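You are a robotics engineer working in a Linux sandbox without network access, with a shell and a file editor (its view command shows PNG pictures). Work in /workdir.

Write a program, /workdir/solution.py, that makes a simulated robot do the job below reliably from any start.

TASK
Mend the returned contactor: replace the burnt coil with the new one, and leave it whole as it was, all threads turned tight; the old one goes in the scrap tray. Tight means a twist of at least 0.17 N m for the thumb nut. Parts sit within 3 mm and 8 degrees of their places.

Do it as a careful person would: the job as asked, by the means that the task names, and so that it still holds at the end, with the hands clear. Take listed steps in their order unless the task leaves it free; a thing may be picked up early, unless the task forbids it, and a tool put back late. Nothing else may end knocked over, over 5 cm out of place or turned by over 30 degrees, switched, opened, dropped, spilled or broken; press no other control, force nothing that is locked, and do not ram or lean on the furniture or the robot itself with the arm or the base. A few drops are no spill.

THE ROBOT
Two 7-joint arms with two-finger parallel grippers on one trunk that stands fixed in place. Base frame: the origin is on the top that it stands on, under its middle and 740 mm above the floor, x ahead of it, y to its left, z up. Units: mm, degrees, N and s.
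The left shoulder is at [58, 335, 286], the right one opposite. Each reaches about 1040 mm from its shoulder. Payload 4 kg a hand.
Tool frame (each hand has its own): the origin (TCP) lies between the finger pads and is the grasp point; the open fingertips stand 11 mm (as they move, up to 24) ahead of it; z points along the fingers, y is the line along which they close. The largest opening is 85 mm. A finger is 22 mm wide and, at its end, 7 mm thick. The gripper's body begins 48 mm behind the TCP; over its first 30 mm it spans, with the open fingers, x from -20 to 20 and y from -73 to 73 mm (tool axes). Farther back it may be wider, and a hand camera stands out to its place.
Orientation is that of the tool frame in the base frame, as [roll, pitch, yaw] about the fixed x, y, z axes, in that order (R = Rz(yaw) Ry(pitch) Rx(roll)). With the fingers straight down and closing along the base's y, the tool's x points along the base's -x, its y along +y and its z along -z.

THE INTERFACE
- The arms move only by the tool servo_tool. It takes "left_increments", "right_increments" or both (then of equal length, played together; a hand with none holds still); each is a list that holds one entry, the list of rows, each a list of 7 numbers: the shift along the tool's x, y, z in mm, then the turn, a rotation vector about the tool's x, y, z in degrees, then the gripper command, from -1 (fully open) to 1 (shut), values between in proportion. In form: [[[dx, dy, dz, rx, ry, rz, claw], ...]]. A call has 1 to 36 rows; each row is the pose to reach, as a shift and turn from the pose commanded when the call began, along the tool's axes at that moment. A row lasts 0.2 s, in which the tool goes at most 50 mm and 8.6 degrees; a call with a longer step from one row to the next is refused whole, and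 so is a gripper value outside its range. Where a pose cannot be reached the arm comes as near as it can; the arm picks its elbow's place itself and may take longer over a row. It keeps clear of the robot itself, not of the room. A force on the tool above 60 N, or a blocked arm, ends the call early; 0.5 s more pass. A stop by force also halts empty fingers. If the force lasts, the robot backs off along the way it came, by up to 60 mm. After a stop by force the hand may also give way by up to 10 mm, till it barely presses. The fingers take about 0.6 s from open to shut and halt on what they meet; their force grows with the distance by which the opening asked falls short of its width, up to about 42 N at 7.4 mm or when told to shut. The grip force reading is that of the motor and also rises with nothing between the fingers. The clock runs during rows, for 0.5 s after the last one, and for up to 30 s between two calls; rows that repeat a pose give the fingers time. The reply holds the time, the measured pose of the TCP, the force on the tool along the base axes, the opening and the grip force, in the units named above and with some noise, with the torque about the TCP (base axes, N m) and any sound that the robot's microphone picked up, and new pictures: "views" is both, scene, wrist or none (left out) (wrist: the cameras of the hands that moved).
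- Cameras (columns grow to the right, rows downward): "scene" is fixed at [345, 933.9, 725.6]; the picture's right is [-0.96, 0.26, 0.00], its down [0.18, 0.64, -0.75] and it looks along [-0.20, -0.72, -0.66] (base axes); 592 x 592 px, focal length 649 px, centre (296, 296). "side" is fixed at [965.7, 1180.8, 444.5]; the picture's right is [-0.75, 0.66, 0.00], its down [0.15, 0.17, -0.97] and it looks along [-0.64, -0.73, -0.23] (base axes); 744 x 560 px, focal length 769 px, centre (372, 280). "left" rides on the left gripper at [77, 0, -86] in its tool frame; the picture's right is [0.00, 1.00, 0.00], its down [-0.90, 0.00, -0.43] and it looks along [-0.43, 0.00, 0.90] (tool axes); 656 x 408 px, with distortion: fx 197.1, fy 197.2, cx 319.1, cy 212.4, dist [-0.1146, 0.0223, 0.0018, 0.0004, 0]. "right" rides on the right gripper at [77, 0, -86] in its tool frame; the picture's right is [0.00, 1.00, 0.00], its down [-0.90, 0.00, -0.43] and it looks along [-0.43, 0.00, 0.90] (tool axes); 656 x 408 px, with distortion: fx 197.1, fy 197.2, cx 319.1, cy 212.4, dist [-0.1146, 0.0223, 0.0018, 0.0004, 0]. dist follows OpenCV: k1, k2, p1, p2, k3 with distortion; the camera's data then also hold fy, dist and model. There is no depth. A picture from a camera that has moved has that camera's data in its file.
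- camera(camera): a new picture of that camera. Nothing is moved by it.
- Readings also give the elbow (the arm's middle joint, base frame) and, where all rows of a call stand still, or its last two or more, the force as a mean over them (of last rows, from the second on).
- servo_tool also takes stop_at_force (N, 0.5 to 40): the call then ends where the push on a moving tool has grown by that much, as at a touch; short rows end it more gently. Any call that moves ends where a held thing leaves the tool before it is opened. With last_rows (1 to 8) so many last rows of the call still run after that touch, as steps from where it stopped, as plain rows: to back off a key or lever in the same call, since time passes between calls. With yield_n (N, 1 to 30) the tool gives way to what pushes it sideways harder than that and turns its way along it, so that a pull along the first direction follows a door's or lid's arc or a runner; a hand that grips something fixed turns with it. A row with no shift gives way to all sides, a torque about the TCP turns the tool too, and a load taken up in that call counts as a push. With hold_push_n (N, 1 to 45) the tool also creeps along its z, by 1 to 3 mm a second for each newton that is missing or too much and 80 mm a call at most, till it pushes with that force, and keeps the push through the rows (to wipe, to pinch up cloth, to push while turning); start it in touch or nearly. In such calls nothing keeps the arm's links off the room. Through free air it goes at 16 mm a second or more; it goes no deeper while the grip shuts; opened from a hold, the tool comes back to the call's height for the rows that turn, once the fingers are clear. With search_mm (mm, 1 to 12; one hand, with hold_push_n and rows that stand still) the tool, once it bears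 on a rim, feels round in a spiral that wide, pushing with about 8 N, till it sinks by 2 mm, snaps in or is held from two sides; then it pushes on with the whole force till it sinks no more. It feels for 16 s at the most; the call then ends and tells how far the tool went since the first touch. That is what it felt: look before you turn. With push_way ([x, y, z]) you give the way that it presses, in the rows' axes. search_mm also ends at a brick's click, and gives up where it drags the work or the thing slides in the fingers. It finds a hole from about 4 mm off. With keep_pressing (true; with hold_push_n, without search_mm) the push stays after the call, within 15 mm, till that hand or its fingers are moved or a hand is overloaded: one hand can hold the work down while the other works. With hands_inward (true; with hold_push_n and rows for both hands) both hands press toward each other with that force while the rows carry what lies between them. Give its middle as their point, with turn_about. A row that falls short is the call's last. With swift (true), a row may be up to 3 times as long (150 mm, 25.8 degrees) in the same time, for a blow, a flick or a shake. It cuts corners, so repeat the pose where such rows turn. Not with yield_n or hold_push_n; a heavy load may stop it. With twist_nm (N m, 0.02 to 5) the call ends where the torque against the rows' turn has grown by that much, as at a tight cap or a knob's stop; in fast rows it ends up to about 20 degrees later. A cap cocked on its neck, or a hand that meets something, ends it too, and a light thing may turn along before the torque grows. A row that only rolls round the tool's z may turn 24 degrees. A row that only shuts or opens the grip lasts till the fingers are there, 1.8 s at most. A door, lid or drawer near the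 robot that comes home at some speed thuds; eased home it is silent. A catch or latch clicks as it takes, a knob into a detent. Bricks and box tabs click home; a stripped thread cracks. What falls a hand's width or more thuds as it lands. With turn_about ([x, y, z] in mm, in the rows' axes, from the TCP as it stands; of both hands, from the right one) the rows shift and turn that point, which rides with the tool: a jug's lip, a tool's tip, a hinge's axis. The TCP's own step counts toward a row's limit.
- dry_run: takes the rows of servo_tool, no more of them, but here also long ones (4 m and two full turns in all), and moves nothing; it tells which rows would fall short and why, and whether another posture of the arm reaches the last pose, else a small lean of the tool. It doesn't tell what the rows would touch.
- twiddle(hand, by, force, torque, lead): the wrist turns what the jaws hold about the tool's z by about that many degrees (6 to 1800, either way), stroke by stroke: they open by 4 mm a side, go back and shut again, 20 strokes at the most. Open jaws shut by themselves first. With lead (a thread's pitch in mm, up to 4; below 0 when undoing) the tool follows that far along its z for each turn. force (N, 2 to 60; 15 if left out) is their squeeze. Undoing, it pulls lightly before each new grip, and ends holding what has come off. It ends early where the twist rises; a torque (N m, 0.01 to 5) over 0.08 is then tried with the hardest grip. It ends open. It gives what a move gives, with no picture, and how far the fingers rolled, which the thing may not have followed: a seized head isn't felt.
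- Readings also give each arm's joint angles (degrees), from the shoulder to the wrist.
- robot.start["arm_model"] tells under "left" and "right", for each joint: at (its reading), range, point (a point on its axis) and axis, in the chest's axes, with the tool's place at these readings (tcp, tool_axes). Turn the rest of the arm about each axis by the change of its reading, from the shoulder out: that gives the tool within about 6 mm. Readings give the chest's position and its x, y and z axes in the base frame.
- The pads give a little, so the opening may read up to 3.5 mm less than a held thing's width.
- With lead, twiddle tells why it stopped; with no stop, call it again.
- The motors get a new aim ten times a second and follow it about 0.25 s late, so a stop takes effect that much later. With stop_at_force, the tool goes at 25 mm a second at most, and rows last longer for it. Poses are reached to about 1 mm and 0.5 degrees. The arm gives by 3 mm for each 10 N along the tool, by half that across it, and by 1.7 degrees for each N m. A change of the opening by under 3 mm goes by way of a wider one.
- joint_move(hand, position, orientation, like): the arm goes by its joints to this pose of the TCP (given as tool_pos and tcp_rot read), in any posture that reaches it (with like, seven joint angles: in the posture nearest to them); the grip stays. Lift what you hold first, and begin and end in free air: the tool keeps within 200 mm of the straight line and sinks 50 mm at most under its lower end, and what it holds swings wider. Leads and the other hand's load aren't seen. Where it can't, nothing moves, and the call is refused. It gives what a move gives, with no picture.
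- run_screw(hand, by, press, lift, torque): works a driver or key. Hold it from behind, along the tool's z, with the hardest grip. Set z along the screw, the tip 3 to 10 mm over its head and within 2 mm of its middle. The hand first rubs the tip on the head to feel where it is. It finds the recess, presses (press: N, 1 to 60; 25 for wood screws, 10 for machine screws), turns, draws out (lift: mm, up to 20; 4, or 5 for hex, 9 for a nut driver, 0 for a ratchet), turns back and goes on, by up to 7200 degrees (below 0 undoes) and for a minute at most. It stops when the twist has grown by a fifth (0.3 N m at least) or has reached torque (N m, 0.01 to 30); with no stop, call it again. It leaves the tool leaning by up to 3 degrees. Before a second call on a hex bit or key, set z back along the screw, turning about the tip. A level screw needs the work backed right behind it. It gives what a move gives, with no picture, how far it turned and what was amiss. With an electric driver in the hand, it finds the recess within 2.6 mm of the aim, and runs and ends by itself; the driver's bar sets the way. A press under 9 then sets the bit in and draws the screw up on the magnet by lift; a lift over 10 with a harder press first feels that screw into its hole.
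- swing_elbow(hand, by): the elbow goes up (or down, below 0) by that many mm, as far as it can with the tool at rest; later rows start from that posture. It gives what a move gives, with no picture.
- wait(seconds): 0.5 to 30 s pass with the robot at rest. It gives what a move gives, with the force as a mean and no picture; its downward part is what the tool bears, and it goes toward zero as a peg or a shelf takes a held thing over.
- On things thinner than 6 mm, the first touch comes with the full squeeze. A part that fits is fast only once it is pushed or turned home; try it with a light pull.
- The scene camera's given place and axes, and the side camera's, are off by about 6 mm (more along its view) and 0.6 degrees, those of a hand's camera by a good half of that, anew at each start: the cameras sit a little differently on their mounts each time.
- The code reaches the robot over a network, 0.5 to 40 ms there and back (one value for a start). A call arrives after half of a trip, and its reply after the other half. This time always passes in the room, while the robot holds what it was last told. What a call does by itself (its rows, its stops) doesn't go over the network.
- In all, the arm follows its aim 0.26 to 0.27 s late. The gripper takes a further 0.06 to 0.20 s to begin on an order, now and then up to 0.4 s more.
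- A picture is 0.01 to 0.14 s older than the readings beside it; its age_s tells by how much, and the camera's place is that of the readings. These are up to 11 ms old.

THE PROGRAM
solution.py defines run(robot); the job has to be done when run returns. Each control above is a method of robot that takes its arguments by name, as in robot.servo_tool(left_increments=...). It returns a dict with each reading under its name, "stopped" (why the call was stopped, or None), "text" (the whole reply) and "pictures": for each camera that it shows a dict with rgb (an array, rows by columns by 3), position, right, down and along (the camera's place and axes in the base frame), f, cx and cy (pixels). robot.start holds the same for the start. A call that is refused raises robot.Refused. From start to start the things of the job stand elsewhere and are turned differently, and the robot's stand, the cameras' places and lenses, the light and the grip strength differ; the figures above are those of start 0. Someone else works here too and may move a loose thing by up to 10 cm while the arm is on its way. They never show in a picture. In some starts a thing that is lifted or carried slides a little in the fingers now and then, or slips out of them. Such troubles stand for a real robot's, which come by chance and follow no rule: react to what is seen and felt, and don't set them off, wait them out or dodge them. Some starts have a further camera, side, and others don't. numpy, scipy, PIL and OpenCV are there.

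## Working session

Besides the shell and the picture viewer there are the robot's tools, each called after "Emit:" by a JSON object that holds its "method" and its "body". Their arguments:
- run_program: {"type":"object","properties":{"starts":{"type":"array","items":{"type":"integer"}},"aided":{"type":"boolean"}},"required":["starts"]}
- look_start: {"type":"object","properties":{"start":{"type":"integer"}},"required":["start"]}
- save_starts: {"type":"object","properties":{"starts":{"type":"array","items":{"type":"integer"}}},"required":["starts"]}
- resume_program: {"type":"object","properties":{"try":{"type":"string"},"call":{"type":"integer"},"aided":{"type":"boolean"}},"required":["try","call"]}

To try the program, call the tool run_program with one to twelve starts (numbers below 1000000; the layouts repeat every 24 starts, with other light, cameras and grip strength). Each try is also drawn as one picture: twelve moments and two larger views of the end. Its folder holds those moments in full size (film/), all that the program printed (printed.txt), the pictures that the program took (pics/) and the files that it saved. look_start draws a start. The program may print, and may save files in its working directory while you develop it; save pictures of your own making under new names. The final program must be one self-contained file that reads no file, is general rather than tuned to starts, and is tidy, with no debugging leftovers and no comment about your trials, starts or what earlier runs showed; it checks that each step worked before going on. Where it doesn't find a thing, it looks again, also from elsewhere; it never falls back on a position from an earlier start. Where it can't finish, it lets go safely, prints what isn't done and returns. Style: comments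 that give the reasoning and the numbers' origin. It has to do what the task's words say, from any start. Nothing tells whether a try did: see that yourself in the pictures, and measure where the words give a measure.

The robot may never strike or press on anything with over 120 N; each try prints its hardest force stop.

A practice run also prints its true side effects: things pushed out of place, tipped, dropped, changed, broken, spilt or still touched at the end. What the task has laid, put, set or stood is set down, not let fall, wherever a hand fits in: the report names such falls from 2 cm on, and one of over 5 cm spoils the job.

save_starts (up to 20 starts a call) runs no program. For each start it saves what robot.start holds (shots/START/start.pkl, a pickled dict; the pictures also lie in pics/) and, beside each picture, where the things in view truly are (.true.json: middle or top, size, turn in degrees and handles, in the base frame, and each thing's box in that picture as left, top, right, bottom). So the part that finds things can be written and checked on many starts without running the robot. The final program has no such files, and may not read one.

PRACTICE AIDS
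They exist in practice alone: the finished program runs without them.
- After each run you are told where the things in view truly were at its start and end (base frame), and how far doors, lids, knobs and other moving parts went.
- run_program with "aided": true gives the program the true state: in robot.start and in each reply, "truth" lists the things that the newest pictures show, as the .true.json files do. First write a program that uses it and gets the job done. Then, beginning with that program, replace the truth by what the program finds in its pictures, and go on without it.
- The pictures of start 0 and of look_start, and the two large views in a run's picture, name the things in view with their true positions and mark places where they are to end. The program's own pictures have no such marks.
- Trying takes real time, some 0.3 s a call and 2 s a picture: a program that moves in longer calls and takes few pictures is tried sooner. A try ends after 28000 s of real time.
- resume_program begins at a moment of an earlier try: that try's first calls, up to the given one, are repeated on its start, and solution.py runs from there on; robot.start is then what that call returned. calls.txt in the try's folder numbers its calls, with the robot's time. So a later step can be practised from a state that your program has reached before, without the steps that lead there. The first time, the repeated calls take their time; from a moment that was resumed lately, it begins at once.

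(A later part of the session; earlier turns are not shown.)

```bash
cd /workdir; python3 -c "
import json,glob,pickle
for s in range(24):
    try: d=pickle.load(open(f'shots/{s}/start.pkl','rb'))
    except: continue
    T={}
    for f in glob.glob(f'shots/{s}/pics/*.true.json'):
        for t in json.load(open(f))['things']:
            if 'centre' in t: T[(t['name'],tuple(t['centre']))]=t
    print(s, list(d['pictures']), d['left_tool_pos'], d['right_tool_pos'], d['chest position'], d['pictures']['scene']['position'], [d['arm_model'][h]['point'][0] for h in ('left','right')])
    for k,t in sorted(T.items()): print('    ',t['name'],t['centre'],t['size'],t['yaw'],t['tilt'],t['foot_top_z'])
"
python3 -c "
from PIL import Image
im=Image.open('/workdir/shots/0/pics/000_scene.png'); im.crop((400,90,592,430)).resize((768,1360),Image.LANCZOS).save('/workdir/pics/placard0.png')
im=Image.open('/workdir/shots/0/pics/000_side.png'); im.crop((200,230,440,380)).resize((1440,900),Image.LANCZOS).save('/workdir/pics/side0.png')
"
```

```text
0 ['scene', 'right', 'left', 'side'] [408.4, 607.8, 327.7] [373.6, 44.1, 253.2] [0.1, -0.2, 286.0] [345.  933.9 725.6] [[60.0, 330.0, -128.3], [60.0, -330.0, -128.3]]
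     burnt coil [112.0, 175.0, 42.0] [36.0, 45.0, 33.0] 90.0 0 [25.0, 58.0]
     contact head [110.0, 175.0, 79.0] [88.0, 56.0, 46.0] 90.0 0 [56.0, 102.0]
     magnet housing [110.0, 175.0, 62.0] [88.0, 56.0, 104.0] 90.0 0 [10.0, 114.0]
     new coil [68.0, -102.0, 22.0] [36.0, 45.0, 33.0] 25.0 12 [0.0, 44.0]
     repair jig [110.0, 175.0, 9.0] [160.0, 110.0, 17.0] 90.0 0 [0.0, 17.0]
     scrap tray [191.0, 510.0, 15.0] [150.0, 120.0, 30.0] 127.0 0 [0.0, 30.0]
     spare coil kit board [145.0, -133.0, 4.0] [120.0, 130.0, 8.0] 85.0 0 [0.0, 8.0]
     thumb nut [110.0, 141.0, 110.0] [25.0, 25.0, 17.0] 90.0 0 [102.0, 119.0]
     thumb nut [110.0, 209.0, 110.0] [25.0, 25.0, 17.0] 90.0 0 [102.0, 119.0]
1 ['scene', 'right', 'left', 'side'] [437.8, 523.4, 346.5] [373.5, 44.7, 353.9] [0.2, -0.0, 285.8] [ 443.4 1269.7  861.3] [[60.0, 330.0, -128.3], [60.0, -330.0, -128.3]]
     burnt coil [363.0, 379.0, 42.0] [36.0, 45.0, 33.0] -135.0 0 [25.0, 58.0]
     coil change leaflet [564.0, 235.0, 133.0] [420.0, 193.0, 265.0] -141.0 0 [0.0, 265.0]
     contact head [364.0, 378.0, 79.0] [88.0, 56.0, 46.0] -135.0 0 [56.0, 102.0]
     magnet housing [364.0, 378.0, 62.0] [88.0, 56.0, 104.0] -135.0 0 [10.0, 114.0]
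     new coil [480.0, 492.0, 17.0] [36.0, 45.0, 33.0] -78.0 0 [0.0, 33.0]
     repair jig [364.0, 378.0, 9.0] [160.0, 110.0, 17.0] -135.0 0 [0.0, 17.0]
     scrap tray [130.0, 132.0, 15.0] [150.0, 120.0, 30.0] -138.0 0 [0.0, 30.0]
     spare coil kit board [558.0, 639.0, 4.0] [120.0, 130.0, 8.0] -131.0 0 [0.0, 8.0]
     thumb nut [340.0, 354.0, 110.0] [25.0, 25.0, 17.0] -135.0 0 [102.0, 119.0]
     thumb nut [388.0, 402.0, 110.0] [25.0, 25.0, 17.0] -135.0 0 [102.0, 119.0]
     yellow box [138.0, -74.0, 8.0] [56.0, 36.0, 16.0] -134.0 0 [0.0, 16.0]
2 ['scene', 'right', 'left', 'side'] [542.1, -37.2, 303.6] [413.0, -471.8, 303.3] [0.0, -0.1, 286.0] [ 219.8  800.3 1052.1] [[60.0, 330.0, -128.3], [60.0, -330.0, -128.3]]
     burnt coil [62.0, -175.0, 42.0] [36.0, 45.0, 33.0] 90.0 0 [25.0, 58.0]
     contact head [60.0, -175.0, 79.0] [88.0, 56.0, 46.0] 90.0 0 [56.0, 102.0]
     new coil [153.0, -420.0, 21.0] [36.0, 45.0, 33.0] 103.0 17 [0.0, 43.0]
     spare coil kit board [137.0, -503.0, 4.0] [120.0, 130.0, 8.0] 108.0 0 [0.0, 8.0]
     thumb nut [60.0, -209.0, 110.0] [25.0, 25.0, 17.0] 90.0 0 [102.0, 119.0]
     thumb nut [60.0, -141.0, 110.0] [25.0, 25.0, 17.0] 90.0 0 [102.0, 119.0]
3 ['scene', 'right', 'left', 'side'] [446.0, 639.3, 306.4] [376.2, 6.6, 371.0] [-0.0, -0.1, 285.8] [ 479.9  428.6 1436.7] [[60.0, 330.0, -128.3], [60.0, -330.0, -128.3]]
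     burnt coil [363.0, 379.0, 42.0] [36.0, 45.0, 33.0] -135.0 0 [25.0, 58.0]
     coil change leaflet [569.0, 181.0, 133.0] [420.0, 193.0, 265.0] -124.0 0 [0.0, 265.0]
     contact head [364.0, 378.0, 79.0] [88.0, 56.0, 46.0] -135.0 0 [56.0, 102.0]
     magnet housing [364.0, 378.0, 62.0] [88.0, 56.0, 104.0] -135.0 0 [10.0, 114.0]
     new coil [526.0, 711.0, 21.0] [36.0, 45.0, 33.0] -151.0 11 [-1.0, 42.0]
     repair jig [364.0, 378.0, 9.0] [160.0, 110.0, 17.0] -135.0 0 [0.0, 17.0]
     spare coil kit board [558.0, 629.0, 4.0] [120.0, 130.0, 8.0] -171.0 0 [0.0, 8.0]
     thumb nut [340.0, 354.0, 110.0] [25.0, 25.0, 17.0] -135.0 0 [102.0, 119.0]
     thumb nut [388.0, 402.0, 110.0] [25.0, 25.0, 17.0] -135.0 0 [102.0, 119.0]
     yellow box [138.0, -74.0, 8.0] [56.0, 36.0, 16.0] -134.0 0 [0.0, 16.0]
4 ['scene', 'right', 'left', 'side'] [384.3, 495.2, 330.9] [372.8, 51.7, 253.2] [0.2, -0.0, 285.8] [-139.9 -442.   873. ] [[60.0, 330.0, -128.3], [60.0, -330.0, -128.3]]
     burnt coil [138.0, 175.0, 42.0] [36.0, 45.0, 33.0] -90.0 0 [25.0, 58.0]
     coil change leaflet [444.0, 205.0, 133.0] [420.0, 193.0, 265.0] -78.0 0 [0.0, 265.0]
     contact head [140.0, 175.0, 79.0] [88.0, 56.0, 46.0] -90.0 0 [56.0, 102.0]
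     magnet housing [140.0, 175.0, 62.0] [88.0, 56.0, 104.0] -90.0 0 [10.0, 114.0]
     new coil [197.0, 409.0, 17.0] [36.0, 45.0, 33.0] 98.0 0 [0.0, 33.0]
     repair jig [140.0, 175.0, 9.0] [160.0, 110.0, 17.0] -90.0 0 [0.0, 17.0]
     scrap tray [102.0, -177.0, 15.0] [150.0, 120.0, 30.0] -88.0 0 [0.0, 30.0]
     thumb nut [140.0, 141.0, 110.0] [25.0, 25.0, 17.0] -90.0 0 [102.0, 119.0]
     thumb nut [140.0, 209.0, 110.0] [25.0, 25.0, 17.0] -90.0 0 [102.0, 119.0]
     yellow box [300.0, -305.0, 8.0] [56.0, 36.0, 16.0] -89.0 0 [0.0, 16.0]
5 ['scene', 'right', 'left', 'side'] [451.9, -84.5, 295.6] [347.1, -475.9, 358.1] [0.0, -0.2, 285.8] [ 639.5 -583.   751.5] [[60.0, 330.0, -128.3], [60.0, -330.0, -128.3]]
     burnt coil [61.0, -175.0, 42.0] [36.0, 45.0, 33.0] 90.0 0 [25.0, 58.0]
     contact head [60.0, -175.0, 79.0] [88.0, 56.0, 46.0] 90.0 0 [56.0, 102.0]
     new coil [209.0, -444.0, 17.0] [36.0, 45.0, 33.0] 90.0 0 [0.0, 33.0]
     spare coil kit board [81.0, -517.0, 4.0] [120.0, 130.0, 8.0] 125.0 0 [0.0, 8.0]
     thumb nut [60.0, -209.0, 110.0] [25.0, 25.0, 17.0] 90.0 0 [102.0, 119.0]
     thumb nut [60.0, -141.0, 110.0] [25.0, 25.0, 17.0] 90.0 0 [102.0, 119.0]
6 ['scene', 'right', 'left', 'side'] [372.2, 533.7, 364.9] [372.4, 53.8, 353.4] [-0.0, 0.0, 285.9] [ 401.5 1224.4 1105.1] [[60.0, 330.0, -128.3], [60.0, -330.0, -128.3]]
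     burnt coil [363.0, 379.0, 42.0] [36.0, 45.0, 33.0] -135.0 0 [25.0, 58.0]
     coil change leaflet [612.0, 288.0, 133.0] [420.0, 193.0, 265.0] -136.0 0 [0.0, 265.0]
     contact head [364.0, 378.0, 79.0] [88.0, 56.0, 46.0] -135.0 0 [56.0, 102.0]
     magnet housing [364.0, 378.0, 62.0] [88.0, 56.0, 104.0] -135.0 0 [10.0, 114.0]
     new coil [525.0, 639.0, 25.0] [36.0, 45.0, 33.0] 106.0 0 [8.0, 41.0]
     repair jig [364.0, 378.0, 9.0] [160.0, 110.0, 17.0] -135.0 0 [0.0, 17.0]
     scrap tray [104.0, 146.0, 15.0] [150.0, 120.0, 30.0] -148.0 0 [0.0, 30.0]
     spare coil kit board [549.0, 608.0, 4.0] [120.0, 130.0, 8.0] -168.0 0 [0.0, 8.0]
     thumb nut [340.0, 354.0, 110.0] [25.0, 25.0, 17.0] -135.0 0 [102.0, 119.0]
     thumb nut [388.0, 402.0, 110.0] [25.0, 25.0, 17.0] -135.0 0 [102.0, 119.0]
     yellow box [138.0, -74.0, 8.0] [56.0, 36.0, 16.0] -134.0 0 [0.0, 16.0]
7 ['scene', 'right', 'left', 'side'] [353.8, 481.1, 345.1] [368.9, 73.4, 335.0] [0.1, 0.0, 285.8] [961.5 357.2 936.1] [[60.0, 330.0, -128.3], [60.0, -330.0, -128.3]]
     burnt coil [363.0, 379.0, 42.0] [36.0, 45.0, 33.0] -135.0 0 [25.0, 58.0]
     coil change leaflet [591.0, 209.0, 133.0] [420.0, 193.0, 265.0] -120.0 0 [0.0, 265.0]
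     contact head [364.0, 378.0, 79.0] [88.0, 56.0, 46.0] -135.0 0 [56.0, 102.0]
     magnet housing [364.0, 378.0, 62.0] [88.0, 56.0, 104.0] -135.0 0 [10.0, 114.0]
     new coil [700.0, 673.0, 17.0] [36.0, 45.0, 33.0] 164.0 0 [0.0, 33.0]
     repair jig [364.0, 378.0, 9.0] [160.0, 110.0, 17.0] -135.0 0 [0.0, 17.0]
     scrap tray [123.0, 130.0, 15.0] [150.0, 120.0, 30.0] -157.0 0 [0.0, 30.0]
     spare coil kit board [536.0, 595.0, 4.0] [120.0, 130.0, 8.0] -114.0 0 [0.0, 8.0]
     thumb nut [340.0, 354.0, 110.0] [25.0, 25.0, 17.0] -135.0 0 [102.0, 119.0]
     thumb nut [388.0, 402.0, 110.0] [25.0, 25.0, 17.0] -135.0 0 [102.0, 119.0]
     yellow box [138.0, -74.0, 8.0] [56.0, 36.0, 16.0] -134.0 0 [0.0, 16.0]
8 ['scene', 'right', 'left', 'side'] [402.4, 597.9, 329.1] [375.8, 14.8, 325.6] [-0.1, 0.0, 285.8] [-174.6 -352.5  962.7] [[60.0, 330.0, -128.3], [60.0, -330.0, -128.3]]
     burnt coil [138.0, 175.0, 42.0] [36.0, 45.0, 33.0] -90.0 0 [25.0, 58.0]
     coil change leaflet [369.0, 202.0, 133.0] [420.0, 193.0, 265.0] -100.0 0 [0.0, 265.0]
     contact head [140.0, 175.0, 79.0] [88.0, 56.0, 46.0] -90.0 0 [56.0, 102.0]
     magnet housing [140.0, 175.0, 62.0] [88.0, 56.0, 104.0] -90.0 0 [10.0, 114.0]
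     new coil [182.0, 346.0, 17.0] [36.0, 45.0, 33.0] -173.0 0 [0.0, 33.0]
     repair jig [140.0, 175.0, 9.0] [160.0, 110.0, 17.0] -90.0 0 [0.0, 17.0]
     thumb nut [140.0, 141.0, 110.0] [25.0, 25.0, 17.0] -90.0 0 [102.0, 119.0]
     thumb nut [140.0, 209.0, 110.0] [25.0, 25.0, 17.0] -90.0 0 [102.0, 119.0]
9 ['scene', 'right', 'left', 'side'] [433.7, 614.6, 288.7] [374.1, 39.7, 301.2] [-0.1, -0.0, 286.0] [ 189.7 1015.1  705.9] [[60.0, 330.0, -128.3], [60.0, -330.0, -128.3]]
     burnt coil [363.0, 379.0, 42.0] [36.0, 45.0, 33.0] -135.0 0 [25.0, 58.0]
     coil change leaflet [522.0, 225.0, 133.0] [420.0, 193.0, 265.0] -122.0 0 [0.0, 265.0]
     contact head [364.0, 378.0, 79.0] [88.0, 56.0, 46.0] -135.0 0 [56.0, 102.0]
     magnet housing [364.0, 378.0, 62.0] [88.0, 56.0, 104.0] -135.0 0 [10.0, 114.0]
     new coil [390.0, 566.0, 17.0] [36.0, 45.0, 33.0] 53.0 0 [0.0, 33.0]
     repair jig [364.0, 378.0, 9.0] [160.0, 110.0, 17.0] -135.0 0 [0.0, 17.0]
     scrap tray [126.0, 114.0, 15.0] [150.0, 120.0, 30.0] -130.0 0 [0.0, 30.0]
     spare coil kit board [541.0, 593.0, 4.0] [120.0, 130.0, 8.0] -133.0 0 [0.0, 8.0]
     thumb nut [340.0, 354.0, 110.0] [25.0, 25.0, 17.0] -135.0 0 [102.0, 119.0]
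     thumb nut [388.0, 402.0, 110.0] [25.0, 25.0, 17.0] -135.0 0 [102.0, 119.0]
     yellow box [138.0, -74.0, 8.0] [56.0, 36.0, 16.0] -134.0 0 [0.0, 16.0]
10 ['scene', 'right', 'left', 'side'] [361.1, 406.5, 332.9] [376.3, 6.9, 318.3] [0.0, -0.1, 285.8] [-123.7 -155.2 1012.2] [[60.0, 330.0, -128.3], [60.0, -330.0, -128.3]]
     burnt coil [138.0, 175.0, 42.0] [36.0, 45.0, 33.0] -90.0 0 [25.0, 58.0]
     coil change leaflet [442.0, 132.0, 133.0] [420.0, 193.0, 265.0] -85.0 0 [0.0, 265.0]
     contact head [140.0, 175.0, 79.0] [88.0, 56.0, 46.0] -90.0 0 [56.0, 102.0]
     magnet housing [140.0, 175.0, 62.0] [88.0, 56.0, 104.0] -90.0 0 [10.0, 114.0]
     new coil [197.0, 318.0, 17.0] [36.0, 45.0, 33.0] 80.0 0 [0.0, 33.0]
     repair jig [140.0, 175.0, 9.0] [160.0, 110.0, 17.0] -90.0 0 [0.0, 17.0]
     spare coil kit board [108.0, 465.0, 4.0] [120.0, 130.0, 8.0] -74.0 0 [0.0, 8.0]
     thumb nut [140.0, 141.0, 110.0] [25.0, 25.0, 17.0] -90.0 0 [102.0, 119.0]
     thumb nut [140.0, 209.0, 110.0] [25.0, 25.0, 17.0] -90.0 0 [102.0, 119.0]
     yellow box [300.0, -305.0, 8.0] [56.0, 36.0, 16.0] -89.0 0 [0.0, 16.0]
11 ['scene', 'right', 'left', 'side'] [432.9, 453.5, 369.8] [376.1, 3.1, 335.0] [-0.0, -0.1, 285.7] [249.6 832.9 821.7] [[60.0, 330.0, -128.3], [60.0, -330.0, -128.3]]
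     burnt coil [292.0, 379.0, 42.0] [36.0, 45.0, 33.0] -135.0 0 [25.0, 58.0]
     coil change leaflet [522.0, 176.0, 133.0] [420.0, 193.0, 265.0] -122.0 0 [0.0, 265.0]
     contact head [294.0, 378.0, 79.0] [88.0, 56.0, 46.0] -135.0 0 [56.0, 102.0]
     magnet housing [294.0, 378.0, 62.0] [88.0, 56.0, 104.0] -135.0 0 [10.0, 114.0]
     new coil [453.0, 435.0, 17.0] [36.0, 45.0, 33.0] -6.0 0 [0.0, 33.0]
     repair jig [294.0, 378.0, 9.0] [160.0, 110.0, 17.0] -135.0 0 [0.0, 17.0]
     spare coil kit board [434.0, 621.0, 4.0] [120.0, 130.0, 8.0] -147.0 0 [0.0, 8.0]
     thumb nut [269.0, 354.0, 110.0] [25.0, 25.0, 17.0] -135.0 0 [102.0, 119.0]
     thumb nut [318.0, 402.0, 110.0] [25.0, 25.0, 17.0] -135.0 0 [102.0, 119.0]
12 ['scene', 'right', 'left', 'side'] [405.3, 601.1, 289.1] [372.4, 54.4, 343.1] [-0.0, -0.1, 285.7] [181.5 838.2 869.5] [[60.0, 330.0, -128.3], [60.0, -330.0, -128.3]]
     burnt coil [328.0, 344.0, 42.0] [36.0, 45.0, 33.0] -135.0 0 [25.0, 58.0]
     coil change leaflet [518.0, 147.0, 133.0] [420.0, 193.0, 265.0] -126.0 0 [0.0, 265.0]
     contact head [329.0, 343.0, 79.0] [88.0, 56.0, 46.0] -135.0 0 [56.0, 102.0]
     magnet housing [329.0, 343.0, 62.0] [88.0, 56.0, 104.0] -135.0 0 [10.0, 114.0]
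     new coil [253.0, 442.0, 17.0] [36.0, 45.0, 33.0] 149.0 0 [0.0, 33.0]
     repair jig [329.0, 343.0, 9.0] [160.0, 110.0, 17.0] -135.0 0 [0.0, 17.0]
     scrap tray [98.0, 117.0, 15.0] [150.0, 120.0, 30.0] -120.0 0 [0.0, 30.0]
     spare coil kit board [486.0, 620.0, 4.0] [120.0, 130.0, 8.0] -174.0 0 [0.0, 8.0]
     thumb nut [305.0, 319.0, 110.0] [25.0, 25.0, 17.0] -135.0 0 [102.0, 119.0]
     thumb nut [353.0, 367.0, 110.0] [25.0, 25.0, 17.0] -135.0 0 [102.0, 119.0]
13 ['scene', 'right', 'left', 'side'] [457.5, 510.9, 360.4] [375.9, 17.8, 320.4] [-0.1, -0.1, 285.8] [463.  809.3 802.7] [[60.0, 330.0, -128.3], [60.0, -330.0, -128.3]]
     burnt coil [138.0, 175.0, 42.0] [36.0, 45.0, 33.0] -90.0 0 [25.0, 58.0]
     coil change leaflet [438.0, 132.0, 133.0] [420.0, 193.0, 265.0] -76.0 0 [0.0, 265.0]
     contact head [140.0, 175.0, 79.0] [88.0, 56.0, 46.0] -90.0 0 [56.0, 102.0]
     magnet housing [140.0, 175.0, 62.0] [88.0, 56.0, 104.0] -90.0 0 [10.0, 114.0]
     new coil [155.0, 465.0, 25.0] [36.0, 45.0, 33.0] -54.0 0 [8.0, 41.0]
     repair jig [140.0, 175.0, 9.0] [160.0, 110.0, 17.0] -90.0 0 [0.0, 17.0]
     thumb nut [140.0, 141.0, 110.0] [25.0, 25.0, 17.0] -90.0 0 [102.0, 119.0]
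     thumb nut [140.0, 209.0, 110.0] [25.0, 25.0, 17.0] -90.0 0 [102.0, 119.0]
14 ['scene', 'right', 'left', 'side'] [412.6, 557.3, 299.3] [375.5, 23.3, 274.7] [-0.0, 0.0, 285.8] [ 501.1 -471.5  652.9] [[60.0, 330.0, -128.3], [60.0, -330.0, -128.3]]
     burnt coil [112.0, 175.0, 42.0] [36.0, 45.0, 33.0] 90.0 0 [25.0, 58.0]
     contact head [110.0, 175.0, 79.0] [88.0, 56.0, 46.0] 90.0 0 [56.0, 102.0]
     magnet housing [110.0, 175.0, 62.0] [88.0, 56.0, 104.0] 90.0 0 [10.0, 114.0]
     new coil [53.0, -121.0, 23.0] [36.0, 45.0, 33.0] 75.0 18 [0.0, 45.0]
     repair jig [110.0, 175.0, 9.0] [160.0, 110.0, 17.0] 90.0 0 [0.0, 17.0]
     scrap tray [188.0, 475.0, 15.0] [150.0, 120.0, 30.0] 58.0 0 [0.0, 30.0]
     spare coil kit board [128.0, -124.0, 4.0] [120.0, 130.0, 8.0] 75.0 0 [0.0, 8.0]
     thumb nut [110.0, 141.0, 110.0] [25.0, 25.0, 17.0] 90.0 0 [102.0, 119.0]
     thumb nut [110.0, 209.0, 110.0] [25.0, 25.0, 17.0] 90.0 0 [102.0, 119.0]
16 ['scene', 'right', 'left', 'side'] [410.9, 615.2, 292.0] [375.7, 18.6, 317.3] [0.1, 0.2, 285.7] [   9.5  137.8 1157.1] [[60.0, 330.0, -128.3], [60.0, -330.0, -128.3]]
     burnt coil [138.0, 175.0, 42.0] [36.0, 45.0, 33.0] -90.0 0 [25.0, 58.0]
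     coil change leaflet [397.0, 96.0, 133.0] [420.0, 193.0, 265.0] -78.0 0 [0.0, 265.0]
     contact head [140.0, 175.0, 79.0] [88.0, 56.0, 46.0] -90.0 0 [56.0, 102.0]
     magnet housing [140.0, 175.0, 62.0] [88.0, 56.0, 104.0] -90.0 0 [10.0, 114.0]
     new coil [221.0, 403.0, 17.0] [36.0, 45.0, 33.0] 37.0 0 [0.0, 33.0]
     repair jig [140.0, 175.0, 9.0] [160.0, 110.0, 17.0] -90.0 0 [0.0, 17.0]
     thumb nut [140.0, 141.0, 110.0] [25.0, 25.0, 17.0] -90.0 0 [102.0, 119.0]
     thumb nut [140.0, 209.0, 110.0] [25.0, 25.0, 17.0] -90.0 0 [102.0, 119.0]
17 ['scene', 'right', 'left', 'side'] [402.2, 601.5, 297.8] [375.7, 10.3, 378.9] [0.1, -0.1, 285.9] [789.4 508.8 872.3] [[60.0, 330.0, -128.3], [60.0, -330.0, -128.3]]
     burnt coil [292.0, 379.0, 42.0] [36.0, 45.0, 33.0] -135.0 0 [25.0, 58.0]
     coil change leaflet [503.0, 168.0, 133.0] [420.0, 193.0, 265.0] -129.0 0 [0.0, 265.0]
     contact head [294.0, 378.0, 79.0] [88.0, 56.0, 46.0] -135.0 0 [56.0, 102.0]
     magnet housing [294.0, 378.0, 62.0] [88.0, 56.0, 104.0] -135.0 0 [10.0, 114.0]
     new coil [508.0, 543.0, 25.0] [36.0, 45.0, 33.0] 143.0 0 [8.0, 41.0]
     repair jig [294.0, 378.0, 9.0] [160.0, 110.0, 17.0] -135.0 0 [0.0, 17.0]
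     spare coil kit board [476.0, 587.0, 4.0] [120.0, 130.0, 8.0] -132.0 0 [0.0, 8.0]
     thumb nut [269.0, 354.0, 110.0] [25.0, 25.0, 17.0] -135.0 0 [102.0, 119.0]
     thumb nut [318.0, 402.0, 110.0] [25.0, 25.0, 17.0] -135.0 0 [102.0, 119.0]
18 ['scene', 'right', 'left', 'side'] [415.6, 516.3, 294.5] [372.9, 50.7, 322.6] [0.0, -0.0, 285.8] [ 404.2 -357.3  781.7] [[60.0, 330.0, -128.3], [60.0, -330.0, -128.3]]
     burnt coil [12.0, 175.0, 42.0] [36.0, 45.0, 33.0] 90.0 0 [25.0, 58.0]
     contact head [10.0, 175.0, 79.0] [88.0, 56.0, 46.0] 90.0 0 [56.0, 102.0]
     new coil [87.0, -91.0, 25.0] [36.0, 45.0, 33.0] 64.0 0 [8.0, 41.0]
     thumb nut [10.0, 141.0, 110.0] [25.0, 25.0, 17.0] 90.0 0 [102.0, 119.0]
     thumb nut [10.0, 209.0, 110.0] [25.0, 25.0, 17.0] 90.0 0 [102.0, 119.0]
19 ['scene', 'right', 'left', 'side'] [440.4, 576.0, 295.7] [375.1, 26.3, 316.2] [0.0, 0.2, 285.8] [1048.1  455.   632.5] [[60.0, 330.0, -128.3], [60.0, -330.0, -128.3]]
     burnt coil [363.0, 379.0, 42.0] [36.0, 45.0, 33.0] -135.0 0 [25.0, 58.0]
     coil change leaflet [600.0, 198.0, 133.0] [420.0, 193.0, 265.0] -135.0 0 [0.0, 265.0]
     contact head [364.0, 378.0, 79.0] [88.0, 56.0, 46.0] -135.0 0 [56.0, 102.0]
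     magnet housing [364.0, 378.0, 62.0] [88.0, 56.0, 104.0] -135.0 0 [10.0, 114.0]
     new coil [495.0, 596.0, 23.0] [36.0, 45.0, 33.0] -10.0 14 [0.0, 45.0]
     repair jig [364.0, 378.0, 9.0] [160.0, 110.0, 17.0] -135.0 0 [0.0, 17.0]
     scrap tray [96.0, 163.0, 15.0] [150.0, 120.0, 30.0] -127.0 0 [0.0, 30.0]
     spare coil kit board [547.0, 541.0, 4.0] [120.0, 130.0, 8.0] -132.0 0 [0.0, 8.0]
     thumb nut [340.0, 354.0, 110.0] [25.0, 25.0, 17.0] -135.0 0 [102.0, 119.0]
     thumb nut [388.0, 402.0, 110.0] [25.0, 25.0, 17.0] -135.0 0 [102.0, 119.0]
     yellow box [138.0, -74.0, 8.0] [56.0, 36.0, 16.0] -134.0 0 [0.0, 16.0]
20 ['scene', 'right', 'left', 'side'] [367.6, 501.5, 344.0] [373.0, 49.4, 338.3] [0.2, 0.1, 285.8] [-359.8  -29.6  635.8] [[60.0, 330.0, -128.3], [60.0, -330.0, -128.3]]
     burnt coil [292.0, 379.0, 42.0] [36.0, 45.0, 33.0] -135.0 0 [25.0, 58.0]
     coil change leaflet [440.0, 156.0, 133.0] [420.0, 193.0, 265.0] -129.0 0 [0.0, 265.0]
     contact head [294.0, 378.0, 79.0] [88.0, 56.0, 46.0] -135.0 0 [56.0, 102.0]
     magnet housing [294.0, 378.0, 62.0] [88.0, 56.0, 104.0] -135.0 0 [10.0, 114.0]
     new coil [353.0, 291.0, 17.0] [36.0, 45.0, 33.0] -52.0 0 [0.0, 33.0]
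     repair jig [294.0, 378.0, 9.0] [160.0, 110.0, 17.0] -135.0 0 [0.0, 17.0]
     spare coil kit board [447.0, 551.0, 4.0] [120.0, 130.0, 8.0] -107.0 0 [0.0, 8.0]
     thumb nut [269.0, 354.0, 110.0] [25.0, 25.0, 17.0] -135.0 0 [102.0, 119.0]
     thumb nut [318.0, 402.0, 110.0] [25.0, 25.0, 17.0] -135.0 0 [102.0, 119.0]
21 ['scene', 'right', 'left', 'side'] [441.4, 516.0, 287.6] [373.7, 44.8, 352.6] [0.1, -0.0, 285.7] [-206.7 -314.4  920.8] [[60.0, 330.0, -128.3], [60.0, -330.0, -128.3]]
     burnt coil [138.0, 175.0, 42.0] [36.0, 45.0, 33.0] -90.0 0 [25.0, 58.0]
     coil change leaflet [444.0, 202.0, 133.0] [420.0, 193.0, 265.0] -81.0 0 [0.0, 265.0]
     contact head [140.0, 175.0, 79.0] [88.0, 56.0, 46.0] -90.0 0 [56.0, 102.0]
     magnet housing [140.0, 175.0, 62.0] [88.0, 56.0, 104.0] -90.0 0 [10.0, 114.0]
     new coil [153.0, 371.0, 17.0] [36.0, 45.0, 33.0] -68.0 0 [0.0, 33.0]
     repair jig [140.0, 175.0, 9.0] [160.0, 110.0, 17.0] -90.0 0 [0.0, 17.0]
     thumb nut [140.0, 141.0, 110.0] [25.0, 25.0, 17.0] -90.0 0 [102.0, 119.0]
     thumb nut [140.0, 209.0, 110.0] [25.0, 25.0, 17.0] -90.0 0 [102.0, 119.0]
22 ['scene', 'right', 'left', 'side'] [440.6, 476.6, 321.3] [374.4, 36.7, 334.4] [-0.0, -0.1, 285.7] [ -83.3 -518.3  821.7] [[60.0, 330.0, -128.3], [60.0, -330.0, -128.3]]
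     burnt coil [138.0, 175.0, 42.0] [36.0, 45.0, 33.0] -90.0 0 [25.0, 58.0]
     coil change leaflet [366.0, 76.0, 133.0] [420.0, 193.0, 265.0] -76.0 0 [0.0, 265.0]
     contact head [140.0, 175.0, 79.0] [88.0, 56.0, 46.0] -90.0 0 [56.0, 102.0]
     magnet housing [140.0, 175.0, 62.0] [88.0, 56.0, 104.0] -90.0 0 [10.0, 114.0]
     new coil [248.0, 491.0, 17.0] [36.0, 45.0, 33.0] -118.0 0 [0.0, 33.0]
     repair jig [140.0, 175.0, 9.0] [160.0, 110.0, 17.0] -90.0 0 [0.0, 17.0]
     thumb nut [140.0, 141.0, 110.0] [25.0, 25.0, 17.0] -90.0 0 [102.0, 119.0]
     thumb nut [140.0, 209.0, 110.0] [25.0, 25.0, 17.0] -90.0 0 [102.0, 119.0]
23 ['scene', 'right', 'left', 'side'] [390.9, 490.3, 348.7] [370.5, 65.6, 352.4] [-0.0, -0.0, 285.8] [-192.4  145.7  881.1] [[60.0, 330.0, -128.3], [60.0, -330.0, -128.3]]
     burnt coil [363.0, 379.0, 42.0] [36.0, 45.0, 33.0] -135.0 0 [25.0, 58.0]
     coil change leaflet [504.0, 140.0, 133.0] [420.0, 193.0, 265.0] -121.0 0 [0.0, 265.0]
     contact head [364.0, 378.0, 79.0] [88.0, 56.0, 46.0] -135.0 0 [56.0, 102.0]
     magnet housing [364.0, 378.0, 62.0] [88.0, 56.0, 104.0] -135.0 0 [10.0, 114.0]
     new coil [605.0, 508.0, 21.0] [36.0, 45.0, 33.0] -69.0 17 [0.0, 42.0]
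     repair jig [364.0, 378.0, 9.0] [160.0, 110.0, 17.0] -135.0 0 [0.0, 17.0]
     scrap tray [115.0, 125.0, 15.0] [150.0, 120.0, 30.0] -125.0 0 [0.0, 30.0]
     spare coil kit board [531.0, 560.0, 4.0] [120.0, 130.0, 8.0] -151.0 0 [0.0, 8.0]
     thumb nut [340.0, 354.0, 110.0] [25.0, 25.0, 17.0] -135.0 0 [102.0, 119.0]
     thumb nut [388.0, 402.0, 110.0] [25.0, 25.0, 17.0] -135.0 0 [102.0, 119.0]
     yellow box [138.0, -74.0, 8.0] [56.0, 36.0, 16.0] -134.0 0 [0.0, 16.0]
```

View /workdir/pics/placard0.png

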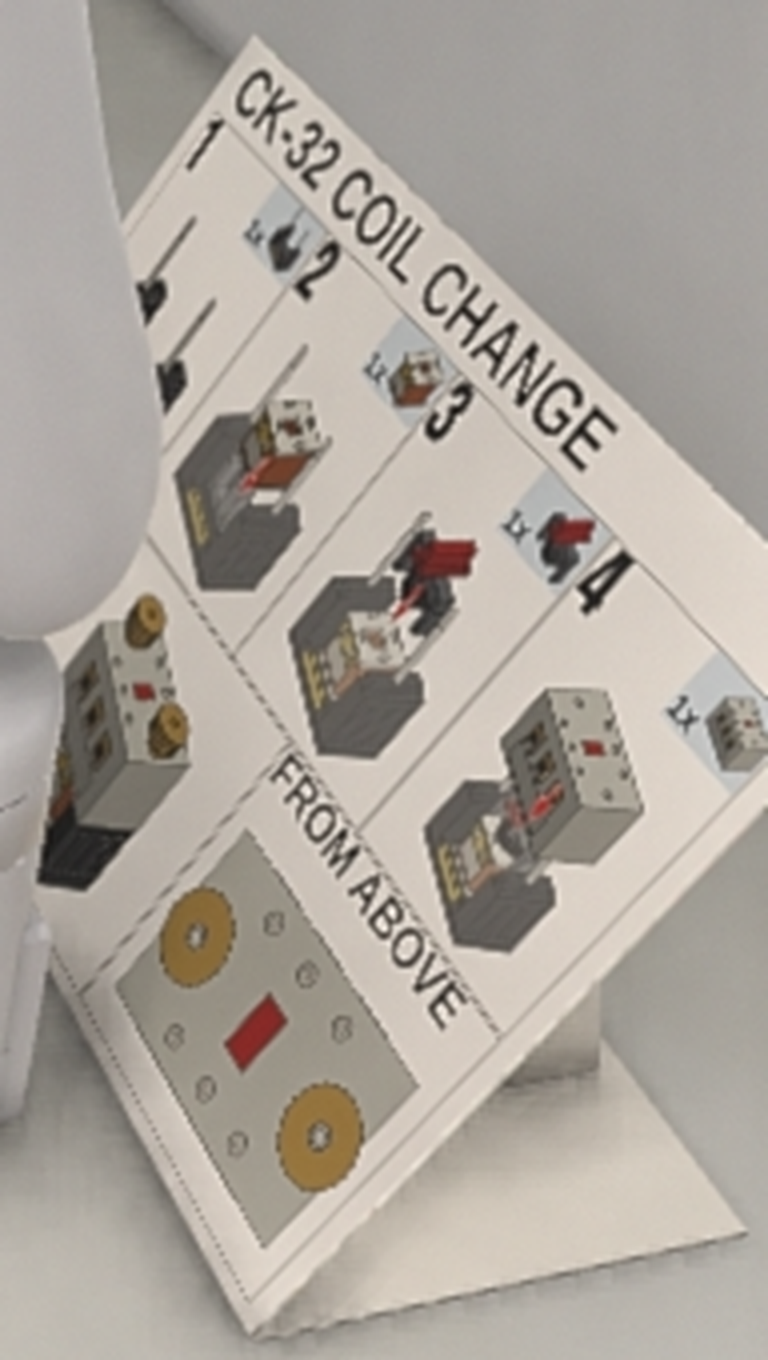

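View /workdir/pics/side0.png

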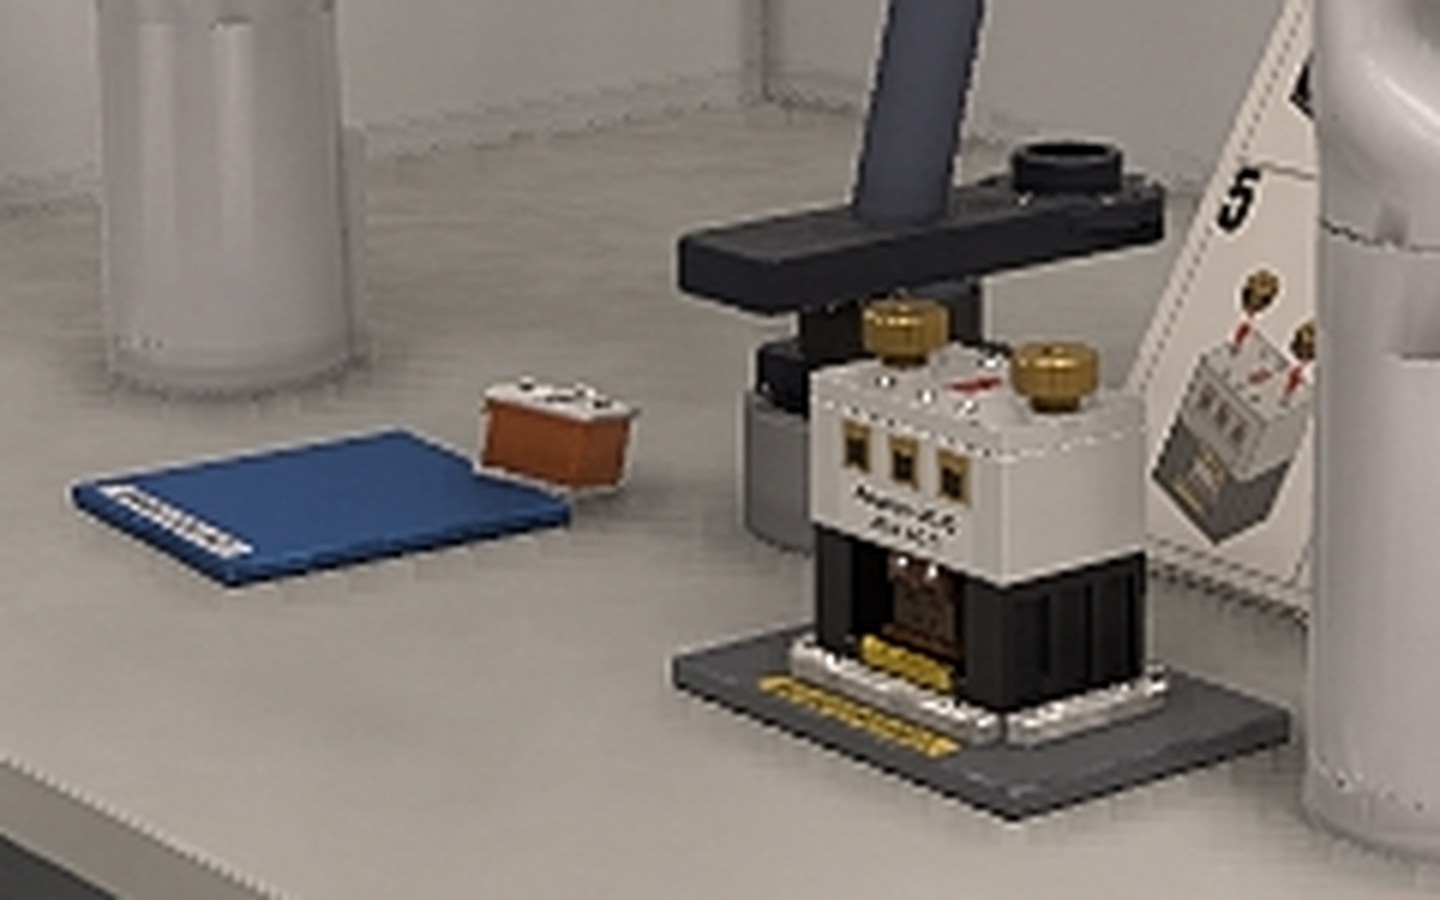

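```bash
cd /workdir; cat > montage.py <<'E'
from PIL import Image, ImageDraw
import sys
def montage(files, out, cols, w, labels=None):
    ims=[Image.open(f).convert('RGB') if isinstance(f,str) else f for f in files]
    h=int(ims[0].height*w/ims[0].width)
    rows=(len(ims)+cols-1)//cols
    M=Image.new('RGB',(cols*w,rows*h))
    for i,im in enumerate(ims):
        im=im.resize((w,h),Image.LANCZOS)
        ImageDraw.Draw(im).text((3,3),str(labels[i] if labels else files[i]),fill=(255,255,0))
        M.paste(im,((i%cols)*w,(i//cols)*h))
    M.save(out)
E
python3 -c "
from montage import *
S=[s for s in range(24) if s!=15]
montage([f'shots/{s}/pics/000_scene.png' for s in S[:12]],'pics/m_scene1.png',4,480,S[:12])
montage([f'shots/{s}/pics/000_scene.png' for s in S[12:]],'pics/m_scene2.png',4,480,S[12:])
montage([f'shots/{s}/pics/000_side.png' for s in S[:12]],'pics/m_side1.png',4,500,S[:12])
montage([f'shots/{s}/pics/000_side.png' for s in S[12:]],'pics/m_side2.png',4,500,S[12:])
"
```

```text
(no output)
```

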